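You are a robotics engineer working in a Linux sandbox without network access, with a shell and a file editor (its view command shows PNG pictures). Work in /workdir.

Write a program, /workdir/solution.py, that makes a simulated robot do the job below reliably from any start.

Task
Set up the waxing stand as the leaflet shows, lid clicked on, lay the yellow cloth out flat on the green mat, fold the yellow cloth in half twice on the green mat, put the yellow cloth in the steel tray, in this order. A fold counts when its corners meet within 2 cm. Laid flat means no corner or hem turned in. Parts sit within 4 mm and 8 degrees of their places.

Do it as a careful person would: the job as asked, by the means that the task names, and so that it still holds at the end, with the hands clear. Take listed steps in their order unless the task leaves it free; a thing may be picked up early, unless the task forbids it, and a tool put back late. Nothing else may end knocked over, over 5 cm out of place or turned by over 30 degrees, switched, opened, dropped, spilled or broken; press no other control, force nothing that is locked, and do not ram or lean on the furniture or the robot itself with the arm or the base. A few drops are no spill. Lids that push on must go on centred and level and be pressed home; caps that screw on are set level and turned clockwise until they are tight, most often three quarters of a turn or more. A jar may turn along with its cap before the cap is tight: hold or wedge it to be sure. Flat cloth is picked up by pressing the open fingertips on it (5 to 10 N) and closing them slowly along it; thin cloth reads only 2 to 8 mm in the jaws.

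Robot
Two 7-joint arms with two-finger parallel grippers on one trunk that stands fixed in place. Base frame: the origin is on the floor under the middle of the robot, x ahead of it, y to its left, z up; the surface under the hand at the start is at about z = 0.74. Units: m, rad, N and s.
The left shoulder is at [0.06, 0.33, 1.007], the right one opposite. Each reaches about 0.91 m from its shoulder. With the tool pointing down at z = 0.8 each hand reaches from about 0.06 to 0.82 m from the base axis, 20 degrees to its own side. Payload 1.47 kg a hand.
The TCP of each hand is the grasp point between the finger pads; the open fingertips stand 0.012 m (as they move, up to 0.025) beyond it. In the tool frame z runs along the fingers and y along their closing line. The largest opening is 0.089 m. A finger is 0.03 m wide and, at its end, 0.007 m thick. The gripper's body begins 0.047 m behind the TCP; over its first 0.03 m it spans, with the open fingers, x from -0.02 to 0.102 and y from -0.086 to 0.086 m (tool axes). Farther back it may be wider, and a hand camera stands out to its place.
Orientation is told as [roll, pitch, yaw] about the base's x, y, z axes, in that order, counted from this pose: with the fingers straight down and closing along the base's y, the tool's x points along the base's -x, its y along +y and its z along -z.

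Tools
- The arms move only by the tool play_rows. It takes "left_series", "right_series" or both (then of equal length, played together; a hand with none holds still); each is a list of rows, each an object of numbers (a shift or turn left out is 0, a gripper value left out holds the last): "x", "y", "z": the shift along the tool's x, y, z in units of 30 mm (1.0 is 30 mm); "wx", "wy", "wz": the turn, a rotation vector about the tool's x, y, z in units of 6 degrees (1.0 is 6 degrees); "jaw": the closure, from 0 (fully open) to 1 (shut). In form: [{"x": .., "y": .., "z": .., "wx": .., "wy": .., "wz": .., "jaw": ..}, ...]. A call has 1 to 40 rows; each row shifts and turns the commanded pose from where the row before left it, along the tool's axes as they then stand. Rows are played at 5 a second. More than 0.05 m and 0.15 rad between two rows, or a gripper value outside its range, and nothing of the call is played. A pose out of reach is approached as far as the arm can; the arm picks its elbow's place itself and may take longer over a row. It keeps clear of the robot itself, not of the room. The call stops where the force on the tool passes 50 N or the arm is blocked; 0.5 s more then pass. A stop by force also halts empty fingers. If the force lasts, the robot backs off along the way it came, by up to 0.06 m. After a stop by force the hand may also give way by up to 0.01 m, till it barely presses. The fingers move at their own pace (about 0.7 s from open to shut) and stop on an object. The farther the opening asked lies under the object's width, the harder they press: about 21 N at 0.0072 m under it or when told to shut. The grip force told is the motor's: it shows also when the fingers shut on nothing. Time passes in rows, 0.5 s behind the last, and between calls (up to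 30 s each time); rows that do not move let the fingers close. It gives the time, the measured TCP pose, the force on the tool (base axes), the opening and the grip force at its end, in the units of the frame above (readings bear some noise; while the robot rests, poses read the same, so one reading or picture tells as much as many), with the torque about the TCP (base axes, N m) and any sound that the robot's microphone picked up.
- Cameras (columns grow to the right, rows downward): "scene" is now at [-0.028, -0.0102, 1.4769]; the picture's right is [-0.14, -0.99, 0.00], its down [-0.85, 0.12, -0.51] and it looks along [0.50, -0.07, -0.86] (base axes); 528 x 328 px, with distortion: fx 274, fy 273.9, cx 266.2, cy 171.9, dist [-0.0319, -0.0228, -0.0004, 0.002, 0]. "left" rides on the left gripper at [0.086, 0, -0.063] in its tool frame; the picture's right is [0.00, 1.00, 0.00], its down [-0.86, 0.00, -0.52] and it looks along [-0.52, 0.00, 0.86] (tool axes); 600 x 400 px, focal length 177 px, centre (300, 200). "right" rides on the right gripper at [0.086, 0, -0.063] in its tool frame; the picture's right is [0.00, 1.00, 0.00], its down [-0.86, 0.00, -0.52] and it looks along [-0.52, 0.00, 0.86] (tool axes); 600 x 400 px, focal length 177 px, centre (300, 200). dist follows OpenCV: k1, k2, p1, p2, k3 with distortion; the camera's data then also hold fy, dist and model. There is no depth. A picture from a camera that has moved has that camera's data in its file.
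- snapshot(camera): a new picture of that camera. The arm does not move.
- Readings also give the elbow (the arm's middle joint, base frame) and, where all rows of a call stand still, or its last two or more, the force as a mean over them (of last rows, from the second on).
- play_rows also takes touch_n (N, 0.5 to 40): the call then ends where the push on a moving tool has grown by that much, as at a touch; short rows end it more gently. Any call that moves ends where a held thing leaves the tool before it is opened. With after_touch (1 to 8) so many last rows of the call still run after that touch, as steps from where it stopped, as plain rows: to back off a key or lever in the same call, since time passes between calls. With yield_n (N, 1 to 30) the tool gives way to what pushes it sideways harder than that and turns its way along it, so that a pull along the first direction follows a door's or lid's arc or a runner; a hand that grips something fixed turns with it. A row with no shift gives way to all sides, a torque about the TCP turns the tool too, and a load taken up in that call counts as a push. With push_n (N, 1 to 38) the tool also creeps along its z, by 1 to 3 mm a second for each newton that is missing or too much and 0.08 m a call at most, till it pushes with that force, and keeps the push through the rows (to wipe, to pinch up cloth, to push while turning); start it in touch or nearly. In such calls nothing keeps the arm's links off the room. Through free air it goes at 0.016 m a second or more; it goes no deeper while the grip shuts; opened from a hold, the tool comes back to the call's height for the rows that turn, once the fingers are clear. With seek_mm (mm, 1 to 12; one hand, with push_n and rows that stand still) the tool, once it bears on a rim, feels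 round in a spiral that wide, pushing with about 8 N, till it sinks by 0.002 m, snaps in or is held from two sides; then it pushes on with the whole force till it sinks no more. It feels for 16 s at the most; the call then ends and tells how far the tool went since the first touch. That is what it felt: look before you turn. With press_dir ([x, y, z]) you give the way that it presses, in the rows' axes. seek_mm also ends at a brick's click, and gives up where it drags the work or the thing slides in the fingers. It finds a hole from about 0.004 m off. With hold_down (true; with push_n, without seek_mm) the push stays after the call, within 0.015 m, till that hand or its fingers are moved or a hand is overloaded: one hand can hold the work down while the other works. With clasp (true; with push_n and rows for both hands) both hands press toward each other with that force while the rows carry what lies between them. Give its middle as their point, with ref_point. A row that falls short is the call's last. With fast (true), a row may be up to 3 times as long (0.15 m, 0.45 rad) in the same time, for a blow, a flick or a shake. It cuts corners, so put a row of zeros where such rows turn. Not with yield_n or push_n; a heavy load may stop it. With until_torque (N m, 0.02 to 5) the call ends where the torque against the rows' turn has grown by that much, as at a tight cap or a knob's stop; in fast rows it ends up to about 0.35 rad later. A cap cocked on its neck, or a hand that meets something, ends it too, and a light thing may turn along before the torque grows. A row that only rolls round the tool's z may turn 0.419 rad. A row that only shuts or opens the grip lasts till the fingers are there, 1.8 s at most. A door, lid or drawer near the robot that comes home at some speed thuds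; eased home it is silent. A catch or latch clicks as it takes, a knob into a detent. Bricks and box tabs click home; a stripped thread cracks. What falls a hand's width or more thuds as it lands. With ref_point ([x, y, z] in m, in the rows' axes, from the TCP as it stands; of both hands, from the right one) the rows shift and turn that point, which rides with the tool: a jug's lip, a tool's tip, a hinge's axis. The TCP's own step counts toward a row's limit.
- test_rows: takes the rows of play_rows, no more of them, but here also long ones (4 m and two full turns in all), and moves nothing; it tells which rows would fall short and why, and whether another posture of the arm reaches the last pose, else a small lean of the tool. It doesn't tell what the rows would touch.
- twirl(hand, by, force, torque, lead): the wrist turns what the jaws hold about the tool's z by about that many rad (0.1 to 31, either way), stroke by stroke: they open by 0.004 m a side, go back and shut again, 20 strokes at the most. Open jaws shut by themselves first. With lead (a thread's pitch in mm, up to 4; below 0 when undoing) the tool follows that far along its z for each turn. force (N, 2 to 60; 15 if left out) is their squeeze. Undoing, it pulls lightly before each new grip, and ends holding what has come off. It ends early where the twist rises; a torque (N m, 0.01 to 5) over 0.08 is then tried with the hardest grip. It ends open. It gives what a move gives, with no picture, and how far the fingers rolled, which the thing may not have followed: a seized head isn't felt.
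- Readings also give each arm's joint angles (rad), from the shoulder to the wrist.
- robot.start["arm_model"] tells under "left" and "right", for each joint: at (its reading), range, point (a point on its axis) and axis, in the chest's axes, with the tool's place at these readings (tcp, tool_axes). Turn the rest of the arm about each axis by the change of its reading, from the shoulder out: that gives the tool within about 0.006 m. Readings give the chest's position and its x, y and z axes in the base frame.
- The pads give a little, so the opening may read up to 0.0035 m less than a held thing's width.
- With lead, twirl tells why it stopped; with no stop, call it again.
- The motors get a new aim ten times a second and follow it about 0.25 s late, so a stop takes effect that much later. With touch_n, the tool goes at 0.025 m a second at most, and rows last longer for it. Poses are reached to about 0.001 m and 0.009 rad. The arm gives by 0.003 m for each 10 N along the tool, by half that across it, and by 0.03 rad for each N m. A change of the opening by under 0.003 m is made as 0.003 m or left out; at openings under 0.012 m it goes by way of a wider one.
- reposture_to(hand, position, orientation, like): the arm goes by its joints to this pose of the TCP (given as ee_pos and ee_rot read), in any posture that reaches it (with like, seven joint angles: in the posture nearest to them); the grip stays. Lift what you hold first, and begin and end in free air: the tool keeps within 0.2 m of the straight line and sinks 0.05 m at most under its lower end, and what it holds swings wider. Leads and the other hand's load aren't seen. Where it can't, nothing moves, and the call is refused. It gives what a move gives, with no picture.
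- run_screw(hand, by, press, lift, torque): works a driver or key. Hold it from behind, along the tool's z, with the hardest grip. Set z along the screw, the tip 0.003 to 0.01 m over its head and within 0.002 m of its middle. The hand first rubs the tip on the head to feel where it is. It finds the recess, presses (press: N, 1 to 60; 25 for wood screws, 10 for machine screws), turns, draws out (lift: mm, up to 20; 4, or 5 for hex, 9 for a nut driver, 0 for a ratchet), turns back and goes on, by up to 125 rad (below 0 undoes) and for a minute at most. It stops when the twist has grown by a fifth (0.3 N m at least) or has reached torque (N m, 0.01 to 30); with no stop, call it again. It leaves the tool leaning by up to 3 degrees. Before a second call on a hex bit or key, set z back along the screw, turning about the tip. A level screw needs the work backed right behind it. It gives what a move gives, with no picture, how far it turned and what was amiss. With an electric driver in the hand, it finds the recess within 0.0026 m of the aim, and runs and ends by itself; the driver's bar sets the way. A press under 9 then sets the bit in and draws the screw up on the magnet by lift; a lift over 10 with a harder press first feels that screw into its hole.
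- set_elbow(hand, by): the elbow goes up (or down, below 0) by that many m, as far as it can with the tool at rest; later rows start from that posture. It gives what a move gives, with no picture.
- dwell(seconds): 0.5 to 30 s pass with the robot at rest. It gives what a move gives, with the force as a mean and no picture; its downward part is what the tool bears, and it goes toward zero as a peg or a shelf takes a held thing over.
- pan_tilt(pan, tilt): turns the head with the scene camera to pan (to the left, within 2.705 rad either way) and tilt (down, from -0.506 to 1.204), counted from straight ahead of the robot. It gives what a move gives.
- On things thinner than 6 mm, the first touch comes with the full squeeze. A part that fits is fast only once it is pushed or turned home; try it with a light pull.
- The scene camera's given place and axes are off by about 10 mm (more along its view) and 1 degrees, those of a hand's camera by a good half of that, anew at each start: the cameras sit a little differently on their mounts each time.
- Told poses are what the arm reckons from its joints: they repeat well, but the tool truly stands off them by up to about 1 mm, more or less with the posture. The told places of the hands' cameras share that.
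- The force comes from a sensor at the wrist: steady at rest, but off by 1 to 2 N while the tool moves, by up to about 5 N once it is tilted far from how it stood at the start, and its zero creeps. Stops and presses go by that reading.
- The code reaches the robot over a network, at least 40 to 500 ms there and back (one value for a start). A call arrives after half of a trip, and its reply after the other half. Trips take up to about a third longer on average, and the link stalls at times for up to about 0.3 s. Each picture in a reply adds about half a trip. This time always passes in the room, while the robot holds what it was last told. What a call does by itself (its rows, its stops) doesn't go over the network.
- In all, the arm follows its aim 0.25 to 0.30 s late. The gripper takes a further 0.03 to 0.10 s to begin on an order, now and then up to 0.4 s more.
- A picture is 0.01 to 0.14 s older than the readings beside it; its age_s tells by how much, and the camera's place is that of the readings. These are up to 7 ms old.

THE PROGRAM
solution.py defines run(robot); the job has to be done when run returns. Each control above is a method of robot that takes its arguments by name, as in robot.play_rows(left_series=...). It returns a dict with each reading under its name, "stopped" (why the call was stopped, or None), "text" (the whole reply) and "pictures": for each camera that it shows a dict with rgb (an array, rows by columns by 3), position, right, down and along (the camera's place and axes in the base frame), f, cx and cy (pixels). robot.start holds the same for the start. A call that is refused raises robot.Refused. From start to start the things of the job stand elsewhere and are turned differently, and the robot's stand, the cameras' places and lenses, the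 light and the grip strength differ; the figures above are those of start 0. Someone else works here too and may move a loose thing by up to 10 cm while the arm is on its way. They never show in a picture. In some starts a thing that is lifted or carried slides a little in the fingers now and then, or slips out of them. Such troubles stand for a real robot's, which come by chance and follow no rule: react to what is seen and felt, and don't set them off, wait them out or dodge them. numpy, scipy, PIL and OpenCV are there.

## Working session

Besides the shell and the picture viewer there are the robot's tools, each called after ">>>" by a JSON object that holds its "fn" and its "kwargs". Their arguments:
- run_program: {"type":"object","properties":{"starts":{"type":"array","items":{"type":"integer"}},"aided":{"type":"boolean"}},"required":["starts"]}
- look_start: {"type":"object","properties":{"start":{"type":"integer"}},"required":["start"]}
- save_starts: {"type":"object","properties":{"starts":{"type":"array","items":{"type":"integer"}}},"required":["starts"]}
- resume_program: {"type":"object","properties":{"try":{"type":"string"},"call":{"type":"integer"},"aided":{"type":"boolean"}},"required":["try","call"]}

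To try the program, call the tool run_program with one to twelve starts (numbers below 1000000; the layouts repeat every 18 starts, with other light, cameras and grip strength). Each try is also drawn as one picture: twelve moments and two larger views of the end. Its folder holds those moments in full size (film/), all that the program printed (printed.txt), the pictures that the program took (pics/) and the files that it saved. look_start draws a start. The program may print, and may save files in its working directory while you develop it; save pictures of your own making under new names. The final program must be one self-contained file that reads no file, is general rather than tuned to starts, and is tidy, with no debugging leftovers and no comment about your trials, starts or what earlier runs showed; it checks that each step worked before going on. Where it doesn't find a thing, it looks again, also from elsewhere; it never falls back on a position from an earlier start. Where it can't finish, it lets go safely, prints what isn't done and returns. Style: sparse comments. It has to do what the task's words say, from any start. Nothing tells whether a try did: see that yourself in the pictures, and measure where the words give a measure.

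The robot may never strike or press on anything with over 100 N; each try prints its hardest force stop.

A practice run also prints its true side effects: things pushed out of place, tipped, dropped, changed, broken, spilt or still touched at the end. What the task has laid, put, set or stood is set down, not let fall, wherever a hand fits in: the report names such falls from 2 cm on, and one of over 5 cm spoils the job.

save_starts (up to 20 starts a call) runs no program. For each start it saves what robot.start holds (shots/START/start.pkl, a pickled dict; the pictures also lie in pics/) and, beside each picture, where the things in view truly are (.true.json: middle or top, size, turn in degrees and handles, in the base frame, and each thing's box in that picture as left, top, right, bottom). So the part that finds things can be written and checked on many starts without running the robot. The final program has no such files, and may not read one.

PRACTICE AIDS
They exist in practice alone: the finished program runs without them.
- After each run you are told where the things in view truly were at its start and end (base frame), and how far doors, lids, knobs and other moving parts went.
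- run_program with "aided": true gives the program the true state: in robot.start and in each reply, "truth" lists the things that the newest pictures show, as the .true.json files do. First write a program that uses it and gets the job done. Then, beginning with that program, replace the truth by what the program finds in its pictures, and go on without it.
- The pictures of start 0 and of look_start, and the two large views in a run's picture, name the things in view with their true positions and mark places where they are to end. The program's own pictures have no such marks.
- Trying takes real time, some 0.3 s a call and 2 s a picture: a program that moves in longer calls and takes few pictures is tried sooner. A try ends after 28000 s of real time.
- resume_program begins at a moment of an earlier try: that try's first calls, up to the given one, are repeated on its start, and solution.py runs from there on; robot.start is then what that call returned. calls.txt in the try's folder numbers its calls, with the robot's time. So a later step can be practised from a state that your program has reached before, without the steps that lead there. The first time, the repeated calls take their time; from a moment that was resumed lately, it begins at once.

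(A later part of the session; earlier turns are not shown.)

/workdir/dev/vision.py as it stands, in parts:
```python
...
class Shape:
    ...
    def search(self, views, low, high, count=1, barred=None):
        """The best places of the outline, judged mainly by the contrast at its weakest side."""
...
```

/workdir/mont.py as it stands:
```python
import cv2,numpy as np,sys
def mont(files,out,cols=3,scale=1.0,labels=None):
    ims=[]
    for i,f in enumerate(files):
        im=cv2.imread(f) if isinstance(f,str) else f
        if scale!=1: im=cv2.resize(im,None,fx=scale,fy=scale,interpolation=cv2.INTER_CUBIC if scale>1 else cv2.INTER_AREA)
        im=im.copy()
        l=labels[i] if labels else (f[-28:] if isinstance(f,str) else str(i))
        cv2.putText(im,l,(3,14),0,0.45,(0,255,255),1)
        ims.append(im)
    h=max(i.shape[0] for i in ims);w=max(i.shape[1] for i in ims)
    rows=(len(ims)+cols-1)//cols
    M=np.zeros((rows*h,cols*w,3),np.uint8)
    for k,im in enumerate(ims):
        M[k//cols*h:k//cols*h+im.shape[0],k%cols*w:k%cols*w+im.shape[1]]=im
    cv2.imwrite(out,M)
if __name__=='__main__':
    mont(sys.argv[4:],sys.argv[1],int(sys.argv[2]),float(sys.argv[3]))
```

```bash
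cd /workdir; for s in 0 1 2 5 7 8 9 10 11 12 14; do echo "== $s"; grep -B1 -h "STAGE" runs/108_start$s/log.txt | grep -v '^--' | python3 -c "
import sys,re
top=None
for l in sys.stdin:
    m=re.search(r'top ([\d.]+)',l)
    if 'TRUE' in l and m: top=float(m.group(1))
    if 'STAGE' in l: print('  ',l.split('STAGE')[1].strip().replace('xy  ',''),'top',round((top-0.744)*1000))
"; done; grep -h cwd runs/108_start0/log.txt
```

```text
== 0
   rough open 0.85 [212, 302, 237, 314, 392, 370] z [0, 1, 1, 0] top 17
   a2+1 open 0.99 [312, 312, 308, 308, 442, 435] z [0, 0, 0, 0] top 9
   c+1 open 0.95 [311, 315, 311, 296, 437, 435] z [0, 0, 0, 0] top 12
   b+1 open 0.85 [310, 265, 289, 290, 406, 410] z [0, 0, 0, 0] top 19
   F+1 open 0.88 [299, 315, 305, 263, 433, 401] z [0, 0, -1, 1] top 21
   a+1 open 0.88 [287, 312, 290, 290, 419, 415] z [0, 0, -3, 2] top 23
== 1
   rough open 0.87 [312, 241, 312, 237, 385, 401] z [1, 9, 0, 1] top 11
   b-1 open 0.89 [318, 292, 271, 297, 416, 416] z [0, 0, 0, 1] top 16
   F+1 open 0.92 [314, 303, 310, 275, 412, 438] z [0, 0, 0, 0] top 13
   a-1 open 0.97 [316, 289, 303, 307, 421, 437] z [0, 0, 0, 0] top 10
   a2+1 open 0.98 [309, 311, 307, 293, 419, 444] z [0, 0, 0, 1] top 16
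   c-1 open 0.9 [308, 294, 272, 310, 415, 421] z [0, 0, 0, 11] top 20
== 2
   rough open 0.82 [313, 240, 318, 202, 370, 399] z [4, 0, 0, 0] top 12
   c-1 open 0.94 [313, 301, 256, 309, 401, 431] z [0, 0, 0, 0] top 19
   b+1 open 0.92 [288, 291, 313, 304, 433, 412] z [4, 17, 0, 0] top 17
   F-1 open 0.96 [310, 298, 318, 297, 437, 428] z [1, 11, 0, 0] top 13
   a+1 open 0.94 [296, 278, 318, 290, 426, 410] z [0, 2, 0, 0] top 15
   a2-1 open 0.94 [303, 285, 309, 306, 428, 422] z [0, 12, 14, 0] top 14
== 5
   rough open 0.85 [314, 239, 316, 237, 386, 403] z [0, 12, 0, 0] top 15
   a2-1 open 0.98 [315, 296, 274, 317, 405, 444] z [0, 0, 0, 1] top 14
   c+1 open 0.96 [295, 311, 309, 314, 434, 436] z [0, 0, 0, 1] top 12
   b-1 open 0.87 [301, 297, 287, 292, 416, 416] z [0, 0, 0, 10] top 22
   F+1 open 0.89 [307, 277, 311, 297, 426, 417] z [1, 0, 1, 11] top 23
   a-1 open 0.98 [314, 297, 312, 306, 425, 444] z [0, 0, 2, 2] top 12
== 7
   rough open 0.85 [307, 230, 310, 237, 386, 388] z [3, 8, 0, 1] top 22
   F-1 open 0.99 [315, 304, 320, 307, 439, 442] z [0, 0, 0, 0] top 11
   a+1 open 0.97 [296, 315, 319, 279, 412, 441] z [0, 0, 0, 1] top 18
   a2-1 open 0.95 [310, 300, 278, 311, 410, 436] z [0, 0, 0, 0] top 12
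   c+1 open 0.96 [299, 315, 303, 309, 433, 434] z [0, 0, 0, 0] top 16
   b-1 open 0.91 [276, 296, 298, 300, 395, 432] z [0, 0, 2, 0] top 23
== 8
   rough open 0.85 [312, 238, 317, 227, 384, 398] z [1, 0, 0, 3] top 14
   a-1 open 0.98 [313, 293, 308, 311, 429, 438] z [0, 0, 0, 0] top 11
   a2+1 open 0.95 [303, 311, 310, 295, 429, 433] z [1, 0, 0, 0] top 12
   c-1 open 0.94 [313, 309, 302, 310, 438, 435] z [0, 0, 0, 0] top 15
   b+1 open 0.87 [294, 285, 314, 294, 423, 416] z [4, 0, 0, 0] top 17
   F-1 open 0.97 [313, 307, 318, 298, 438, 437] z [5, 0, 0, 0] top 11
== 9
   rough open 0.86 [239, 309, 238, 314, 388, 397] z [0, 3, 4, 0] top 8
   a+1 open 0.9 [298, 233, 284, 290, 358, 419] z [0, 0, 7, 0] top 18
   a2+1 open 0.98 [299, 307, 304, 298, 429, 425] z [0, 0, 0, 0] top 14
   c+1 open 0.89 [314, 275, 305, 303, 413, 433] z [0, 0, 0, 1] top 27
   b+1 open 0.82 [302, 272, 299, 287, 406, 415] z [0, 0, 0, 0] top 26
   F+1 open 0.86 [307, 272, 278, 303, 412, 408] z [0, 0, 0, -1] top 22
== 10
   rough open 0.82 [310, 240, 316, 203, 370, 395] z [1, 0, 0, 1] top 14
   F-1 open 0.97 [315, 302, 319, 303, 437, 439] z [0, 0, 0, 0] top 12
   a+1 open 0.96 [292, 301, 319, 310, 442, 422] z [0, 0, 0, 0] top 13
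   a2-1 open 0.92 [300, 288, 283, 310, 416, 418] z [0, 0, 2, 0] top 15
   c+1 open 0.94 [277, 300, 308, 312, 431, 415] z [0, 0, 5, 0] top 13
   b-1 open 0.89 [304, 292, 297, 286, 419, 415] z [0, 10, 8, 0] top 14
== 11
   rough open 0.8 [311, 207, 318, 235, 388, 380] z [0, 0, 0, 1] top 13
   b-1 open 0.84 [315, 301, 281, 284, 422, 412] z [0, 0, 5, 0] top 28
   F+1 open 0.92 [314, 260, 313, 300, 434, 405] z [0, 0, 5, 1] top 18
   a-1 open 0.97 [315, 303, 303, 306, 436, 431] z [0, 0, 11, 0] top 13
   a2+1 open 0.97 [301, 306, 305, 312, 437, 429] z [0, 0, 6, 0] top 10
   c-1 open 0.94 [309, 308, 302, 311, 436, 434] z [0, 0, 1, 0] top 17
== 12
   rough open 0.83 [310, 239, 318, 207, 369, 399] z [7, 5, 0, 0] top 12
   c-1 open 0.96 [318, 311, 301, 308, 436, 440] z [0, 0, 0, 0] top 11
   b+1 open 0.94 [290, 299, 315, 305, 435, 420] z [6, 12, 0, 0] top 14
   F-1 open 0.96 [307, 300, 319, 302, 439, 429] z [4, 12, 0, 0] top 12
   a+1 open 0.94 [293, 271, 319, 296, 429, 405] z [9, 3, 0, 0] top 14
   a2-1 open 0.96 [301, 293, 309, 288, 435, 407] z [9, 5, 0, 0] top 20
== 14
   rough open 0.83 [237, 314, 204, 317, 371, 398] z [3, 1, 1, 0] top 13
   a-1 open 0.97 [278, 314, 305, 295, 410, 432] z [0, 0, 1, 0] top 12
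   a2+1 open 0.98 [308, 298, 285, 306, 415, 431] z [0, 1, 0, 0] top 12
   c-1 open 0.96 [314, 306, 303, 300, 436, 429] z [0, 1, 0, 0] top 10
   b+1 open 0.93 [306, 284, 297, 316, 436, 413] z [0, 4, 5, 2] top 16
   F-1 open 0.92 [265, 307, 303, 314, 409, 431] z [0, 1, 3, 0] top 22
  13.9 #4 cwd /workdir/runs/108_start0
```

```bash
cd /workdir; python3 sr.py 4 0.75 108_10:1 108_12:3 108_7:1 108_2:3 108_8:5 108_1:2 108_11:2 108_5:4 108_14:5 108_0:1 108_14:1 108_14:2
```

```text
(no output)
```

View /workdir/v/a.png

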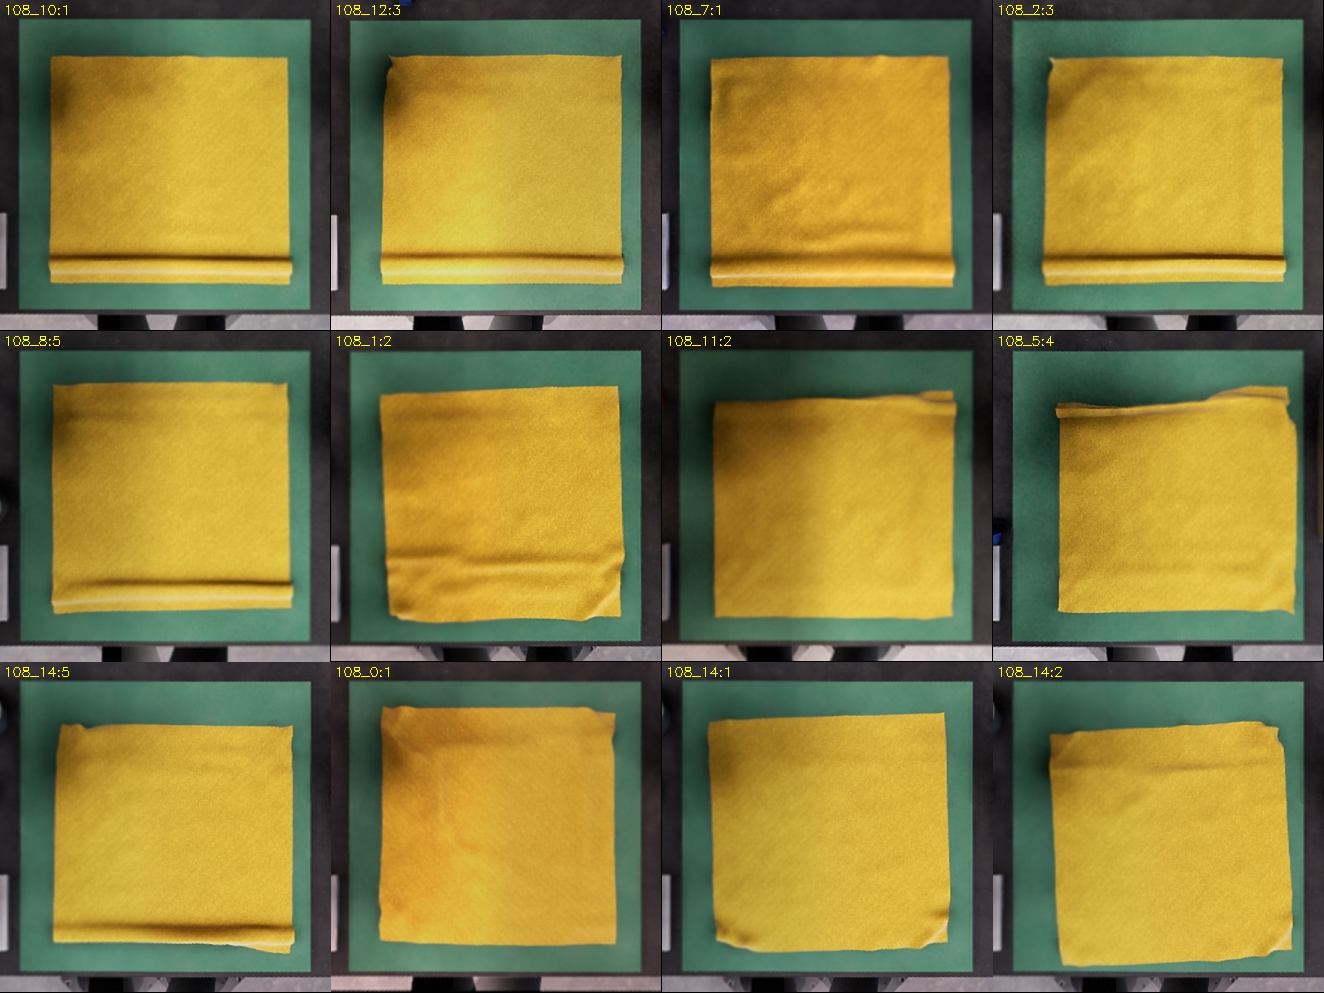

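```bash
cd /workdir; awk '/STAGE b-1/,/STAGE F\+1/' runs/108_start11/log.txt | cut -c1-260; echo; awk '/STAGE b-1/,/STAGE F\+1/' runs/108_start5/log.txt | cut -c1-260 | tail -14;  echo; awk '/STAGE rough/,/STAGE F-1/' runs/108_start10/log.txt | cut -c1-260 | tail -14
```

```text
 260.3 #107 STAGE b-1 open 0.84 [315, 301, 281, 284, 422, 412] xy  z [0, 0, 5, 0]
 260.3 #107 tip [0.715  0.0939] [-1.     -0.0059] [ 0.0704 -0.9975] [120, 148]
 260.3 #107 tip [ 0.7076 -0.2261] [-0.9843  0.1763] [0.1595 0.9872] [84, 124]
 268.8 #110   imbalance [-0.03 -0.52] [(9.2), (8.5)]
 270.6 #111   imbalance [-0.03 -0.18] [(9.2), (8.2)]
 278.9 #112 pinched [(([0.6866, 0.0803, 0.7691]), ([ 0.01, -0.  ]), 0.0047), (([ 0.6828, -0.2068,  0.769 ]), ([0.01, 0.  ]), 0.0047)]
 281.0 #113 lifted [0.0021, 0.0021]
 281.0 #113    TRUE  [[0.69, -0.221, 0.744], [0.696, 0.091, 0.744], [0.416, 0.081, 0.748], [0.425, -0.204, 0.745]] open 0.83 top 0.768 d01 12 23 30 02 13 [312, 280, 285, 266, 408, 401]
 291.5 #118 hanging 0.294 room 0.044 0.2 [(0.1), (0.2), (0.1)]
 291.5 #118    TRUE  [[0.38, -0.222, 1.025], [0.375, 0.092, 1.022], [0.354, 0.085, 0.76], [0.366, -0.22, 0.761]] open 0.07 top 1.047 d01 12 23 30 02 13 [314, 263, 305, 264, 406, 407]
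 297.5 #121 laid
 297.5 #121    TRUE  [[0.635, -0.222, 0.79], [0.628, 0.092, 0.785], [0.361, 0.088, 0.737], [0.363, -0.223, 0.735]] open 0.86 top 0.811 d01 12 23 30 02 13 [314, 271, 311, 278, 417, 415]
 300.3 #122    elbow left -0.17 play_rows
 300.3 #122    elbow right -0.13 play_rows
 302.6 #123    elbow left -0.11 set_elbow
 304.1 #124    elbow right -0.1 set_elbow
 312.7 #130    TRUE landed [[0.674, -0.223, 0.744], [0.674, 0.092, 0.744], [0.41, 0.091, 0.749], [0.408, -0.222, 0.745]] open 0.84 top 0.767 d01 12 23 30 02 13 [315, 264, 313, 266, 410, 412]
 318.2 #132   imbalance [-1.   -0.64] [(6.9), (8.1)]
 320.0 #133   imbalance [ 0.03 -0.21] [(6.6), (7.1)]
 326.6 #136    >> play_rows ['stopped in row 2 (right hand): the held thing left the tool; the commanded pose is now the measured one']
 329.5 #139 survey 0.963 True blunt [10.  6.  4.  7.] sides [315. 284. 314. 297.]
 329.5 #139    TRUE  [[0.725, -0.223, 0.744], [0.685, 0.088, 0.744], [0.425, 0.09, 0.749], [0.425, -0.223, 0.745]] open 0.92 top 0.762 d01 12 23 30 02 13 [314, 260, 313, 300, 434, 405]
 329.5 #139 STAGE F+1 open 0.92 [314, 260, 313, 300, 434, 405] xy  z [0, 0, 5, 1]

 507.9 #229 hanging 0.27 room 0.028 0.4 [(0.0), (2.2)]
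 507.9 #229    TRUE  [[0.342, -0.116, 1.022], [0.331, 0.187, 1.021], [0.328, 0.169, 0.764], [0.312, -0.135, 0.787]] open 0.07 top 1.05 d01 12 23 30 02 13 [303, 258, 305, 238, 385, 398]
 513.2 #232 laid
 513.2 #232    TRUE  [[0.595, -0.114, 0.785], [0.586, 0.184, 0.785], [0.322, 0.171, 0.74], [0.334, -0.135, 0.755]] open 0.83 top 0.814 d01 12 23 30 02 13 [298, 268, 307, 264, 397, 408]
 516.1 #233    elbow left -0.2 play_rows
 516.1 #233    elbow right -0.23 play_rows
 520.8 #235    elbow right -0.1 set_elbow
 530.2 #243    TRUE landed [[0.635, -0.12, 0.745], [0.631, 0.184, 0.744], [0.369, 0.173, 0.745], [0.379, -0.135, 0.755]] open 0.82 top 0.759 d01 12 23 30 02 13 [304, 262, 308, 257, 396, 407]
 535.0 #245   imbalance [-0.25 -0.08] [(6.2), (6.7)]
 536.6 #246   imbalance [-0.19 -0.38] [(6.0), (6.7)]
 538.3 #247   imbalance [0.24 0.1 ] [(7.4), (6.5)]
 547.5 #253 survey 0.911 True blunt [9. 6. 5. 3.] sides [306. 274. 311. 298.]
 547.5 #253    TRUE  [[0.679, -0.127, 0.745], [0.659, 0.179, 0.744], [0.382, 0.178, 0.745], [0.382, -0.133, 0.755]] open 0.89 top 0.767 d01 12 23 30 02 13 [307, 277, 311, 297, 426, 417]
 547.5 #253 STAGE F+1 open 0.89 [307, 277, 311, 297, 426, 417] xy  z [1, 0, 1, 11]

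 214.1 #94    TRUE  [[0.631, -0.171, 0.745], [0.634, 0.142, 0.744], [0.423, 0.119, 0.744], [0.452, -0.195, 0.744]] open 0.77 top 0.765 d01 12 23 30 02 13 [313, 212, 315, 181, 357, 383]
 223.4 #99 hanging 0.294 room 0.05 0.4 [(0.2), (0.0), (1.0)]
 223.4 #99    TRUE  [[0.74, -0.159, 0.755], [0.757, 0.148, 0.763], [0.734, 0.146, 1.022], [0.731, -0.172, 1.017]] open 0.05 top 1.048 d01 12 23 30 02 13 [308, 260, 318, 262, 405, 409]
 229.1 #102 laid
 229.1 #102    TRUE  [[0.739, -0.16, 0.744], [0.734, 0.149, 0.743], [0.473, 0.146, 0.786], [0.47, -0.173, 0.782]] open 0.84 top 0.81 d01 12 23 30 02 13 [309, 265, 319, 272, 408, 418]
 234.8 #106    TRUE landed [[0.691, -0.168, 0.744], [0.691, 0.146, 0.744], [0.424, 0.146, 0.745], [0.423, -0.173, 0.744]] open 0.87 top 0.758 d01 12 23 30 02 13 [314, 267, 319, 268, 412, 417]
 239.9 #108   imbalance [-0.26 -1.  ] [(7.4), (8.0)]
 241.4 #109   imbalance [-0.31  0.6 ] [(7.6), (6.2)]
 242.9 #110   imbalance [-0.89 -0.02] [(5.4), (6.2)]
 244.5 #111   imbalance [-0.06  0.37] [(6.7), (6.1)]
 246.0 #112   imbalance [-0.38  0.08] [(6.3), (6.0)]
 256.7 #119 survey 0.981 True blunt [3. 3. 5. 5.] sides [312. 299. 315. 299.]
 256.7 #119    TRUE  [[0.678, -0.169, 0.744], [0.678, 0.146, 0.744], [0.376, 0.147, 0.744], [0.375, -0.172, 0.744]] open 0.97 top 0.756 d01 12 23 30 02 13 [315, 302, 319, 303, 437, 439]
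 256.7 #119 STAGE F-1 open 0.97 [315, 302, 319, 303, 437, 439] xy  z [0, 0, 0, 0]
```

```bash
cd /workdir; cat dev/motion.py
```

```text
import copy

import numpy as np
import cv2
from scipy import ndimage
from scipy.optimize import least_squares
from scipy.spatial.transform import Rotation

HANDS = ('left', 'right')
SIDE = {'left': 1, 'right': -1}
SHOULDER = {h: np.array([0.06, 0.33 * s, 1.007]) for h, s in SIDE.items()}
FINGERS_DOWN = np.diag([-1.0, 1.0, -1.0])
OPENING = 0.089
ARM_SPAN = 0.63
UP = np.array([0.0, 0.0, 1.0])


class Trouble(Exception):
    pass


def rotvec(v):
    return Rotation.from_rotvec(v).as_matrix()


def heading(a):
    return np.array([np.cos(a), np.sin(a)])


def bearing(v):
    return float(np.arctan2(v[1], v[0]))


def wrap(a, period=2 * np.pi):
    return (a + period / 2) % period - period / 2


def unit(v):
    return np.asarray(v, float) / max(np.linalg.norm(v), 1e-9)


def at(xy, z):
    return np.array([xy[0], xy[1], z], float)


def jaw_for(width):
    return float(np.clip(1 - width / OPENING, 0, 1))


def fingertip(width):
    """How far the fingertips stand beyond the TCP."""
    return 0.012 + 0.013 * np.sqrt(max(0.0, 1 - (width / OPENING) ** 2))


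def hand_boxes(width):
    """The gripper as boxes in the tool frame, each by two opposite corners; the first six are in its camera's view."""
    pad, tip = width / 2, fingertip(width)
    half = np.array([[(-0.015, pad, tip - 0.04), (0.015, pad + 0.008, tip)],
                     [(-0.016, pad, tip - 0.065), (0.016, pad + 0.021, tip - 0.038)],
                     [(-0.02, pad * 0.8, -0.06), (0.02, 0.052 + 0.4 * width, tip - 0.056)]])
    rest = [[(-0.04, -0.056, -0.3), (0.04, 0.056, -0.045)], [(0.03, -0.025, -0.1), (0.115, 0.025, -0.052)],
            [(-0.06, -0.03, -0.12), (0, 0.03, -0.075)]]
    return np.sort(np.concatenate([half, half * [1, -1, 1], rest]), axis=1)


def box_corners(box):
    return np.array(np.meshgrid(*box.T)).reshape(3, -1).T


def hand_points(pose, width):
    """Points along the edges of the gripper's boxes."""
    points = []
    for box in hand_boxes(width):
        corners = box_corners(box)
        for i, j in zip(*np.nonzero(np.triu((corners[:, None] != corners).sum(-1) == 1))):
            points += list(np.linspace(corners[i], corners[j], 2 + int(np.linalg.norm(corners[i] - corners[j]) / 0.03)))
    return np.unique(points, axis=0) @ pose.R.T + pose.p


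def clearance(pose, width, points):
    """The least distance of the gripper from a cloud of points."""
    local = ((points - pose.p) @ pose.R)[:, None]
    boxes = hand_boxes(width)
    outside = np.maximum(boxes[:, 0] - local, local - boxes[:, 1])
    return float(np.min(np.linalg.norm(np.maximum(outside, 0), axis=-1) + np.minimum(outside.max(-1), 0)))


class Pose:
    """Place of the TCP, yaw (not wrapped) and lean: the way the fingers point off the plumb line, in rad."""

    def __init__(self, p, yaw, lean=(0.0, 0.0)):
        self.p, self.yaw, self.lean = np.array(p, float), float(yaw), np.array(lean, float)

    @property
    def R(self):
        return rotvec([self.lean[1], -self.lean[0], 0]) @ rotvec([0, 0, self.yaw]) @ FINGERS_DOWN

    @staticmethod
    def of(p, R, near):
        z = R[:, 2]
        lean = unit(z[:2]) * np.arccos(np.clip(-z[2], -1, 1))
        flat = rotvec([-lean[1], lean[0], 0]) @ R @ FINGERS_DOWN
        return Pose(p, near + wrap(bearing(flat[:2, 0]) - near), lean)

    def shifted(self, d):
        return Pose(self.p + d, self.yaw, self.lean)

    def raised(self, z):
        return Pose(at(self.p, z), self.yaw, self.lean)

    def toward(self, other, t):
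        return Pose(self.p + t * (other.p - self.p), self.yaw + t * (other.yaw - self.yaw),
                    self.lean + t * (other.lean - self.lean))


def azimuth(hand, p):
    return bearing(np.asarray(p)[:2] - SHOULDER[hand][:2])


def stretch(hand, pose):
    """Distance from shoulder to wrist that the pose takes."""
    z = pose.R[:, 2]
    a = pose.p - 0.247 * z - SHOULDER[hand]
    along = a @ z
    return float(np.hypot(along, np.linalg.norm(a - along * z) - 0.076))


def wrist_room(hand, p, yaw):
    """How far the last joint stays from its ends, in rad."""
    return np.pi - 0.09 - abs(SIDE[hand] * (yaw - azimuth(hand, p)) - np.pi)


def reaching(hand, p, yaw, way=None, most=0.9):
    """The pose at p that leans no more than the reach needs."""
    way = heading(azimuth(hand, p)) if way is None else way
    for lean in np.arange(0, most + 0.01, 0.02):
        pose = Pose(p, yaw, lean * way)
        if stretch(hand, pose) <= ARM_SPAN:
            break
    return pose


class Body:
    """Moves the arms and keeps the newest readings."""

    def __init__(self, robot):
        self.robot = robot
        self.state = dict(robot.start)
        self.aim = {h: self.pose(h) for h in HANDS}
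        self.snaps = 0

    def call(self, name, **args):
        reply = getattr(self.robot, name)(**args)
        self.state.update({k: v for k, v in reply.items() if k != 'pictures'})
        self.snaps += any(line.startswith('heard') and ('snap' in line or 'click' in line)
                          for line in reply['text'].splitlines())
        return reply

    def pose(self, hand):
        p = np.array(self.state[hand + '_ee_pos'])
        R = Rotation.from_euler('xyz', self.state[hand + '_ee_rot']).as_matrix() @ FINGERS_DOWN
        near = azimuth(hand, p) + SIDE[hand] * (self.state[hand + '_joint angles'][6] + np.pi)
        return Pose.of(p, R, near)

    def width(self, hand):
        return self.state[hand + '_gripper_width']

    def force(self, hand):
        return np.array(self.state[hand + '_force'])

    @staticmethod
    def rows_through(poses):
        rows = []
        for a, b in zip(poses, poses[1:]):
            shift = a.R.T @ (b.p - a.p) / 0.03
            turn = Rotation.from_matrix(a.R.T @ b.R).as_rotvec() / np.radians(6)
            rows.append(dict(zip(('x', 'y', 'z', 'wx', 'wy', 'wz'), map(float, (*shift, *turn)))))
        return rows

    def steps(self, routes, step):
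        tracks = {h: [self.aim[h]] for h in routes}
        for leg in zip(*routes.values()):
            legs = {h: (tracks[h][-1], b) for h, b in zip(routes, leg)}
            n = max(max(np.linalg.norm(b.p - a.p) / step,
                        np.hypot(b.yaw - a.yaw, np.linalg.norm(b.lean - a.lean)) / 0.135)
                    for a, b in legs.values())
            n = max(1, int(np.ceil(n - 1e-6)))
            for h, (a, b) in legs.items():
                tracks[h] += [a.toward(b, (i + 1) / n) for i in range(n)]
        return tracks

    def follow(self, routes, step=0.045, jaw=None, rest=0, **options):
        """Takes the hands through their lists of poses; tells whether they got to the end."""
        tracks = self.steps(routes, step)
        for track in tracks.values():
            track += [track[-1]] * rest
        count = len(next(iter(tracks.values()))) - 1
        for i in range(0, count, 40):
            series = {}
            for h, track in tracks.items():
                rows = series[h + '_series'] = self.rows_through(track[i:i + 41])
                closure = jaw.get(h) if isinstance(jaw, dict) else jaw
                if closure is not None:
                    rows[0]['jaw'] = float(closure)
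            reply = self.call('play_rows', **series, **options)
            arrived = not reply['stopped']
            for h, track in tracks.items():
                goal, now = track[min(i + 40, count)], self.pose(h)
                near = np.linalg.norm(now.p - goal.p) < 0.004 and np.linalg.norm(now.R - goal.R) < 0.06
                self.aim[h] = goal if near and not reply['stopped'] else now
                arrived = arrived and near
            if not arrived:
                return False
        return True

    def go(self, hand, *poses, **options):
        return self.follow({hand: poses}, **options)

    def grip(self, hands, closures, **options):
        rows = [{'jaw': float(c)} for c in closures]
        reply = self.call('play_rows', **{h + '_series': rows for h in hands}, **options)
        if 'push_n' in options:
            self.aim.update({h: self.pose(h) for h in hands})
        return reply
```

```bash
cd /workdir; for s in 0 10; do echo == $s; awk '/STAGE fold1/,/STAGE tray/' runs/107_start$s/log.txt | cut -c1-250 | grep -v imbalance; done; cat dev/site.py
```

```text
== 0
 268.9 #148 STAGE fold1 open 0.5 [318, 2, 314, 3, 317, 315] xy [318, 1, 314, 3, 317, 315] z [6, 3, 4, 7]
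 268.9 #148 sides [317. 164. 321. 162.]
 268.9 #148 fold 2 [ 0.3959 -0.0539] [ 0.5537 -0.0655] right 0.1 0.012601153501345108
 277.4 #150    >> play_rows ['right hand out of reach, approached as far as the arm can: row 13 (row 13: the arm would meet the other arm; short by 0.01 m and 0.07 rad)']
 280.7 #151    elbow right -0.11 play_rows
 280.7 #151    >> play_rows ['right hand out of reach, approached as far as the arm can: row 6 (row 6: the arm would meet the other arm; short by 0.019 m and 0.0 rad)']
 291.1 #159    TRUE landed [[0.393, -0.213, 0.749], [0.413, 0.104, 0.747], [0.413, 0.103, 0.748], [0.392, -0.21, 0.75]] open 0.5 top 0.753 d01 12 23 30 02 13 [318, 1, 314, 3, 317, 315]
 293.4 #160    >> play_rows ['the right wrist leant on something, up to 20 N']
 293.4 #160 rock [-0.004   0.0022 -0.0003] [-0.4  0.2  8.6]
 295.6 #162    >> play_rows ['the right wrist leant on something, up to 15 N']
 295.6 #162 rock [ 0.0002  0.0001 -0.0007] [-0.1  0.1  5.3]
 297.9 #164    elbow right -0.16 play_rows
 297.9 #164 rock [ 0.0001  0.0003 -0.001 ] [-1.1 -0.7  7.8]
 310.5 #166 pinched [(([ 0.4076, -0.0558,  0.7727]), ([ 0.4 , -0.03]), 0.0048), (([ 0.5361, -0.0669,  0.7699]), ([-0.09, -0.  ]), 0.0021)]
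 311.8 #167 lifted [0.0027, 0.0021]
 311.8 #167    TRUE  [[0.391, -0.199, 0.747], [0.41, 0.089, 0.748], [0.412, 0.086, 0.748], [0.395, -0.194, 0.747]] open 0.46 top 0.778 d01 12 23 30 02 13 [289, 4, 281, 6, 286, 283]
 311.8 #168   lengths left [148. 142.]
 311.8 #168    TRUE  [[0.391, -0.199, 0.747], [0.41, 0.089, 0.748], [0.412, 0.086, 0.748], [0.395, -0.194, 0.747]] open 0.46 top 0.778 d01 12 23 30 02 13 [289, 4, 281, 6, 286, 283]
 311.8 #169   lengths right [148. 142.]
 311.8 #169    TRUE  [[0.391, -0.199, 0.747], [0.41, 0.089, 0.748], [0.412, 0.086, 0.748], [0.395, -0.194, 0.747]] open 0.46 top 0.778 d01 12 23 30 02 13 [289, 4, 281, 6, 286, 283]
 321.6 #176    TRUE hang [[0.414, 0.052, 0.765], [0.412, 0.068, 0.766], [0.416, 0.069, 0.772], [0.411, 0.053, 0.78]] open 0.07 top 0.931 d01 12 23 30 02 13 [16, 7, 19, 15, 18, 21]
 325.9 #178    TRUE down [[0.409, 0.013, 0.744], [0.408, 0.014, 0.751], [0.412, 0.012, 0.75], [0.409, -0.007, 0.744]] open 0.25 top 0.768 d01 12 23 30 02 13 [7, 5, 20, 20, 7, 22]
 338.9 #185 survey 0.28 True blunt [10. 20.  4. 12.] sides [154. 150. 172. 142.]
 338.9 #185    TRUE  [[0.41, 0.012, 0.744], [0.426, 0.007, 0.751], [0.427, -0.008, 0.75], [0.409, -0.006, 0.745]] open 0.27 top 0.767 d01 12 23 30 02 13 [18, 15, 19, 18, 27, 22]
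 338.9 #185 STAGE fold2 open 0.27 [18, 15, 19, 18, 27, 22] xy [17, 15, 18, 18, 26, 21] z [0, 7, 6, 1]
 338.9 #185 sides [165. 168. 177. 151.]
 345.1 #188 tray [ 0.4012 -0.4336 -0.474 ] 0.3646940365433693 [([0.403, -0.431, 0.752], -117.0)]
 345.1 #188 stow [ 0.4616 -0.1658] [0.4903 0.0007]
 357.5 #193 pinched [(([ 0.4675, -0.138 ,  0.7695]), ([0.01, 0.08]), 0.0036)]
 358.8 #194 lifted [0.0023]
 358.8 #194    TRUE  [[0.41, 0.01, 0.744], [0.426, 0.006, 0.751], [0.424, -0.007, 0.751], [0.409, -0.006, 0.745]] open 0.25 top 0.781 d01 12 23 30 02 13 [18, 13, 16, 16, 23, 22]
 358.8 #195    TRUE held [[0.41, 0.01, 0.744], [0.426, 0.006, 0.751], [0.424, -0.007, 0.751], [0.409, -0.006, 0.745]] open 0.25 top 0.781 d01 12 23 30 02 13 [18, 13, 16, 16, 23, 22]
 370.6 #203    TRUE down [[0.381, -0.322, 0.748], [0.393, -0.34, 0.751], [0.367, -0.355, 0.751], [0.377, -0.331, 0.747]] open 0.25 top 0.789 d01 12 23 30 02 13 [22, 30, 26, 10, 36, 19]
 379.4 #209 STAGE tray open 0.27 [20, 31, 28, 9, 37, 18] xy [20, 31, 28, 9, 37, 17] z [4, 7, 8, 3]
== 10
 381.5 #166 STAGE fold1 open 0.5 [3, 315, 3, 317, 315, 317] xy [3, 315, 2, 317, 315, 317] z [1, 2, 5, 3]
 381.5 #166 sides [309. 160. 320. 157.]
 381.5 #166 fold 2 [ 0.4161 -0.0228] [ 0.5698 -0.0117] right 0.1 0.008533964027510207
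 398.0 #172    TRUE landed [[0.409, 0.133, 0.745], [0.412, 0.133, 0.746], [0.436, -0.18, 0.749], [0.437, -0.183, 0.747]] open 0.5 top 0.752 d01 12 23 30 02 13 [3, 314, 4, 317, 314, 317]
 400.4 #173    >> play_rows ['the right wrist leant on something, up to 11 N']
 400.4 #173 rock [-0.0018  0.0031 -0.0002] [-2.1 -0.3  7.2]
 402.9 #175    >> play_rows ['the left wrist leant on something, up to 10 N']
 402.9 #175 rock [ 0.0006  0.0019 -0.0003] [-1.3  0.2  7.1]
 405.3 #177 rock [ 0.0008  0.0019 -0.0005] [-1.4 -0.1  6.6]
 416.3 #183 pinched [(([ 0.4292, -0.0198,  0.7725]), ([0.41, 0.03]), 0.0024), (([ 0.5547, -0.0144,  0.771 ]), ([-0.09,  0.01]), 0.0044)]
 417.7 #184 lifted [0.002, 0.002]
 417.7 #184    TRUE  [[0.408, 0.122, 0.747], [0.418, 0.12, 0.746], [0.43, -0.162, 0.748], [0.429, -0.167, 0.747]] open 0.46 top 0.772 d01 12 23 30 02 13 [10, 282, 5, 290, 285, 287]
 417.7 #185   lengths left [152. 146.]
 417.7 #185    TRUE  [[0.408, 0.122, 0.748], [0.418, 0.12, 0.746], [0.43, -0.162, 0.748], [0.429, -0.167, 0.747]] open 0.46 top 0.772 d01 12 23 30 02 13 [10, 282, 5, 290, 285, 287]
 417.7 #186   lengths right [145. 148.]
 417.7 #186    TRUE  [[0.408, 0.122, 0.748], [0.418, 0.12, 0.746], [0.43, -0.162, 0.748], [0.429, -0.167, 0.747]] open 0.46 top 0.772 d01 12 23 30 02 13 [10, 282, 5, 290, 285, 287]
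 423.4 #189    TRUE hang [[0.405, 0.099, 0.77], [0.425, 0.096, 0.772], [0.421, 0.067, 0.772], [0.415, 0.065, 0.77]] open 0.09 top 0.93 d01 12 23 30 02 13 [20, 29, 7, 35, 36, 33]
 428.2 #191    TRUE down [[0.414, 0.044, 0.753], [0.432, 0.043, 0.751], [0.416, 0.033, 0.744], [0.42, 0.041, 0.744]] open 0.24 top 0.77 d01 12 23 30 02 13 [18, 20, 9, 11, 14, 14]
 441.3 #197 survey 0.263 True blunt [10.  5.  2.  7.] sides [152. 158. 157. 142.]
 441.3 #197    TRUE  [[0.416, 0.043, 0.753], [0.43, 0.038, 0.752], [0.416, 0.033, 0.744], [0.42, 0.041, 0.744]] open 0.26 top 0.763 d01 12 23 30 02 13 [15, 17, 9, 10, 13, 13]
 441.3 #197 STAGE fold2 open 0.26 [15, 17, 9, 10, 13, 13] xy [15, 15, 9, 4, 10, 10] z [9, 8, 0, 0]
 441.3 #197 sides [162. 162. 163. 154.]
 447.9 #200 tray [ 0.4644 -0.3673 -0.0069] 0.3805640161037445 [([0.466, -0.368, 0.752], -91.0)]
 447.9 #200 stow [ 0.4981 -0.1155] [0.4952 0.0484]
 459.1 #204 pinched [(([ 0.4993, -0.0878,  0.7694]), ([-0.  ,  0.08]), 0.002)]
 460.4 #205 lifted [0.002]
 460.4 #205    TRUE  [[0.416, 0.042, 0.754], [0.43, 0.032, 0.751], [0.416, 0.034, 0.744], [0.419, 0.04, 0.744]] open 0.23 top 0.773 d01 12 23 30 02 13 [17, 16, 7, 11, 13, 15]
 460.4 #206    TRUE held [[0.416, 0.042, 0.754], [0.43, 0.032, 0.751], [0.416, 0.034, 0.744], [0.419, 0.04, 0.744]] open 0.23 top 0.773 d01 12 23 30 02 13 [17, 16, 7, 11, 13, 15]
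 470.0 #212    TRUE down [[0.398, -0.275, 0.757], [0.406, -0.298, 0.752], [0.395, -0.279, 0.745], [0.399, -0.274, 0.745]] open 0.25 top 0.77 d01 12 23 30 02 13 [25, 23, 6, 12, 13, 26]
 476.4 #216 STAGE tray open 0.26 [34, 32, 7, 12, 13, 36] xy [33, 31, 7, 2, 5, 35] z [13, 9, 1, 1]


MAT = Shape(rectangle(MAT_SIDE, MAT_SIDE), MAT_TOP, 'green', 0.15, cell=0.007, yaws=(-0.8, 0.8))
PLATE = Shape(rectangle(0.25, 0.1), 0.748, 'bright', 0.3, cell=0.004)
LEAFLET = Shape(rectangle(0.03, 0.42), 0.745, 'bright', 0.4, cell=0.005, sides=(1, 2, 3), yaws=(-0.7, 0.7))
TRAY = Shape(rectangle(0.218, 0.218), 0.765, 'pale', 0.11, cell=0.003, yaws=(-np.pi / 4, np.pi / 4))
TRAY.cues = [('pale', (-0.5, 1, -0.5))]
CAMERA = np.array([0.086, 0, -0.063])
PARK = {h: Pose([0.34, 0.42 * s, 1.06], 2.6 * s) for h, s in SIDE.items()}


def prism(outline, place, low, high):
    points = along_outline(outline, 0.008)[0]
    heights = np.linspace(low, high, int((high - low) / 0.012) + 2)
    return placed(np.concatenate([level(points, z) for z in heights]), place)


def strain(hand, pose):
    """What a pose costs the arm; infinite out of reach."""
    span = stretch(hand, pose)
    if not 0.135 < span < ARM_SPAN or wrist_room(hand, pose.p, pose.yaw) < 0.12:
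        return np.inf
    return 40 * max(0, 0.19 - span) + 20 * max(0, span - 0.6) + 2.5 * np.linalg.norm(pose.lean)


def own_yaw(hand, p, yaw):
    """The same yaw, counted as the hand's last joint can take it."""
    middle = azimuth(hand, p) + SIDE[hand] * np.pi
    return middle + wrap(yaw - middle)


def drawn_in(hand, pose):
    while stretch(hand, pose) > ARM_SPAN:
        pose = pose.shifted(at(-0.005 * heading(azimuth(hand, pose.p)), 0))
    return pose


class Site:
    """What is known of the table, and moves that keep clear of it."""

    def __init__(self, body):
        self.body = body
        self.mounts = {}
        self.obstacles = {}
        self.mat = self.leaflet = None

    def cloud(self, but=()):
        return np.concatenate([[[0, 0, 0]]] + [c for name, c in self.obstacles.items() if name not in but])

    def room(self, pose, width, cloud):
        corners = np.concatenate([box_corners(box) for box in hand_boxes(width)[[1, 2, 4, 5, 6, 7, 8]]])
        near = cloud[np.linalg.norm(cloud - pose.p + 0.1 * pose.R[:, 2], axis=1) < 0.25]
        above = np.min(corners @ pose.R[2]) + pose.p[2] - TABLE
        return min(above, clearance(pose, width, near)) if len(near) else above

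    def other_hand(self, hand):
        other = HANDS[hand == 'left']
        pose = self.body.aim[other]
        wrist = pose.p - 0.27 * pose.R[:, 2]
        arm = np.linspace(wrist, self.body.state[other + '_elbow'], 8)[:, None] + 0.06 * np.r_[np.eye(3), -np.eye(3)]
        return np.r_[hand_points(pose, self.body.width(other)), arm.reshape(-1, 3)]

    def route(self, hand, goal, floor, width, but=()):
        """The lowest clear way up, across and down."""
        here, cloud = self.body.aim[hand], np.r_[self.cloud(but), self.other_hand(hand)]
        options = []
        for rise in np.arange(0, 0.2, 0.03):
            a, b = (drawn_in(hand, p.raised(max(p.p[2], floor + rise))) for p in (here, goal))
            for share in (0.5, 0.0, 1.0):
                middle = a.toward(b, share)
                middle = drawn_in(hand, Pose((a.p + b.p) / 2, middle.yaw, middle.lean))
                poses = [p.toward(q, t) for p, q in ((a, middle), (middle, b)) for t in np.linspace(0, 1, 7)]
                room = min(self.room(p, width, cloud) for p in poses)
                sound = all(stretch(hand, p) > 0.135 and wrist_room(hand, p.p, p.yaw) > 0 for p in poses)
                options.append((min(room, 0.02) - (not sound), -len(options), [a, middle, b, goal]))
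                if options[-1][0] >= 0.02:
                    return options[-1][2]
        return max(options)[2]

    def tuck(self, hand):
        elbow = np.array(self.body.state[hand + '_elbow'])[:2] - SHOULDER[hand][:2]
        if abs(elbow @ heading(azimuth(hand, self.body.aim[hand].p) + np.pi / 2)) > 0.07:
            self.body.call('set_elbow', hand=hand, by=0.2)

    def travel(self, hand, goal, floor=0.86, jaw=None, but=(), **options):
        body = self.body
        width = body.width(hand) if jaw is None else max(body.width(hand), OPENING * (1 - jaw))
        self.tuck(hand)
        arrived = body.go(hand, *self.route(hand, goal, floor, width, but), jaw=jaw, rest=2, **options)
        self.tuck(hand)
        return arrived

    def park(self, *hands):
        for hand in hands:
            self.travel(hand, PARK[hand], floor=0.95)

    def look(self, camera):
        view = View(self.body.call('snapshot', camera=camera)['pictures'][camera], self.mounts.get(camera, np.zeros(6)))
        if camera in HANDS:
            pose = self.body.pose(camera)
            for box in [*hand_boxes(self.body.width(camera))[:6], np.array([(-0.03, -0.056, -0.056), (0.032, 0.056, -0.045)])]:
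                view.hide(box_corners(box) @ pose.R.T + pose.p)
        return view

    def viewpoint(self, hand, point, yaw=None, lean=None, behind=0.0):
        """A pose that brings the hand's camera to the point or as near to it as may be."""
        cloud, way = np.r_[self.cloud(), self.other_hand(hand)], heading(azimuth(hand, point))
        wish = self.body.aim[hand].yaw if yaw is None else own_yaw(hand, point, yaw)
        options = []
        for turn in np.arange(-3, 3.1, 0.25):
            for tilt in [0 * way, 0.2 * way, 0.4 * way] if lean is None else [lean]:
                for back in (0, 0.02, 0.05, 0.1, 0.15, 0.2, 0.3, -0.05, -0.1):
                    pose = Pose(point, wish + turn, tilt)
                    pose = pose.shifted(at(-back * way, 0) - pose.R @ (CAMERA - [behind, 0, 0]))
                    cost = strain(hand, pose) + 25 * abs(back) + abs(turn) * (0.3 if yaw is None else 4)
                    options.append((cost, len(options), pose))
        for cost, _, pose in sorted(options):
            if np.isfinite(cost) and self.room(pose, OPENING, cloud) > 0.02:
                return pose
        raise Trouble('found no place to look from')

    def look_from(self, hand, point, yaw=None, lean=None, jaw=None, behind=0.0):
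        self.travel(hand, self.viewpoint(hand, point, yaw, lean, behind), jaw=jaw)
        return self.look(hand)

    def find_mat(self):
        self.body.follow({h: [self.body.aim[h].raised(max(1.03, self.body.aim[h].p[2]))] for h in HANDS}, jaw=1)
        self.park(*HANDS)
        for head in (None, (0, 1.0), (0.4, 0.9), (-0.4, 0.9), (0, 0.7)):
            if head:
                self.body.call('pan_tilt', pan=head[0], tilt=head[1])
            view = self.look('scene')
            for place in MAT.search([view], (0.25, -0.5), (0.85, 0.5)):
                self.mat, share = MAT.fit([view], place)
                if share > 0.4:
                    return
        raise Trouble('the green mat is not to be seen')

    def calibrate(self, camera, views):
        """Finds how a camera really sits, from the mat's edges in its pictures."""
        x = np.r_[np.zeros(6), self.mat]
        doubt = np.r_[[0.02] * 3, [0.01] * 3, [0.02, 0.02, 0.05] if camera in HANDS else [1e-5] * 3]

        def misfit(y, seen):
            for view in views:
                view.set_mount(y[:6])
            return np.r_[MAT.misfit(views, seen, y[6:]), (y - np.r_[np.zeros(6), self.mat]) / doubt]

        for reach in (25, 8, 3, 2):
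            seen = [MAT.sightings(view, x[6:], reach, all_sides=True) for view in views]
            x = least_squares(misfit, x, loss='cauchy', f_scale=reach / 6, x_scale=doubt, args=(seen,)).x
            off = misfit(x, seen)[:-9]
        if np.sum(np.abs(off) < 1) < 100 * len(views):
            return False
        self.mounts[camera], self.mat = x[:6], x[6:]
        return True

    def study_mat(self, hand):
        side, views = SIDE[hand], []
        for attempt in range(2):
            for ahead, aside, height, yaw, lean in ((0.05, 0.2, 0.28, 3.1, 0), (0.05, -0.05, 0.2, 3.1, 0),
                                                    (-0.1, -0.1, 0.25, 1.6, 0), (0.0, -0.05, 0.25, 1.6, 0.4),
                                                    (-0.1, 0.1, 0.3, 0.3, 0)):
                point = at(self.mat[:2] + [ahead, side * aside], TABLE + height + 0.03 * attempt)
                views.append(self.look_from(hand, point, side * yaw, np.array([0, -side * lean]), jaw=1))
            if self.calibrate(hand, views):
                return views
        raise Trouble(f'the {hand} camera does not show the mat clearly')

    def note_leaflet(self, views):
        for place in LEAFLET.search(views, self.mat[:2] + [0.1, -0.3], self.mat[:2] + [0.45, 0.7]):
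            across, up = np.meshgrid(np.linspace(-0.22, 0.22, 23), np.linspace(0, 1, 18))
            sheet = np.stack([0.193 * up - 0.018, across, TABLE + 0.268 * up], -1).reshape(-1, 3)
            self.leaflet, self.obstacles['leaflet'] = place, placed(sheet, place)

    def behind_leaflet(self, xy):
        if self.leaflet is None:
            return np.zeros(xy.shape[:-1], bool)
        ahead, aside = np.moveaxis(turned(xy - self.leaflet[:2], -self.leaflet[2]), -1, 0)
        return (ahead > -0.02) & (np.abs(aside) < 0.21 + 0.2 * ahead)
```

```bash
cd /workdir; python3 sr.py 4 0.75 107_0:-2,-1 107_10:-2,-1 107_2:-2,-1 107_9:-2,-1; cp v/a.png v/b.png; python3 last3.py 3 107_0 107_10 107_2 107_9 2>&1 | tail -1; cat last3.py
```

```text
ValueError: max() iterable argument is empty
import cv2,numpy as np,glob,sys
from mont import mont
ims=[]
for r in sys.argv[2:]:
  for f in sorted(glob.glob(f'runs/{r}_start*/pics/*right.png'),key=lambda f:int(f.split('/')[-1].split('_')[0]))[-int(sys.argv[1]):]:
    im=cv2.imread(f)[0:340,110:490].astype(float); im=np.clip(im*220/np.percentile(im,97),0,255).astype(np.uint8)
    ims.append(cv2.resize(im,None,fx=1.2,fy=1.2,interpolation=cv2.INTER_CUBIC))
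mont(ims,'v/a.png',max(3,int(sys.argv[1])),1.0)
```

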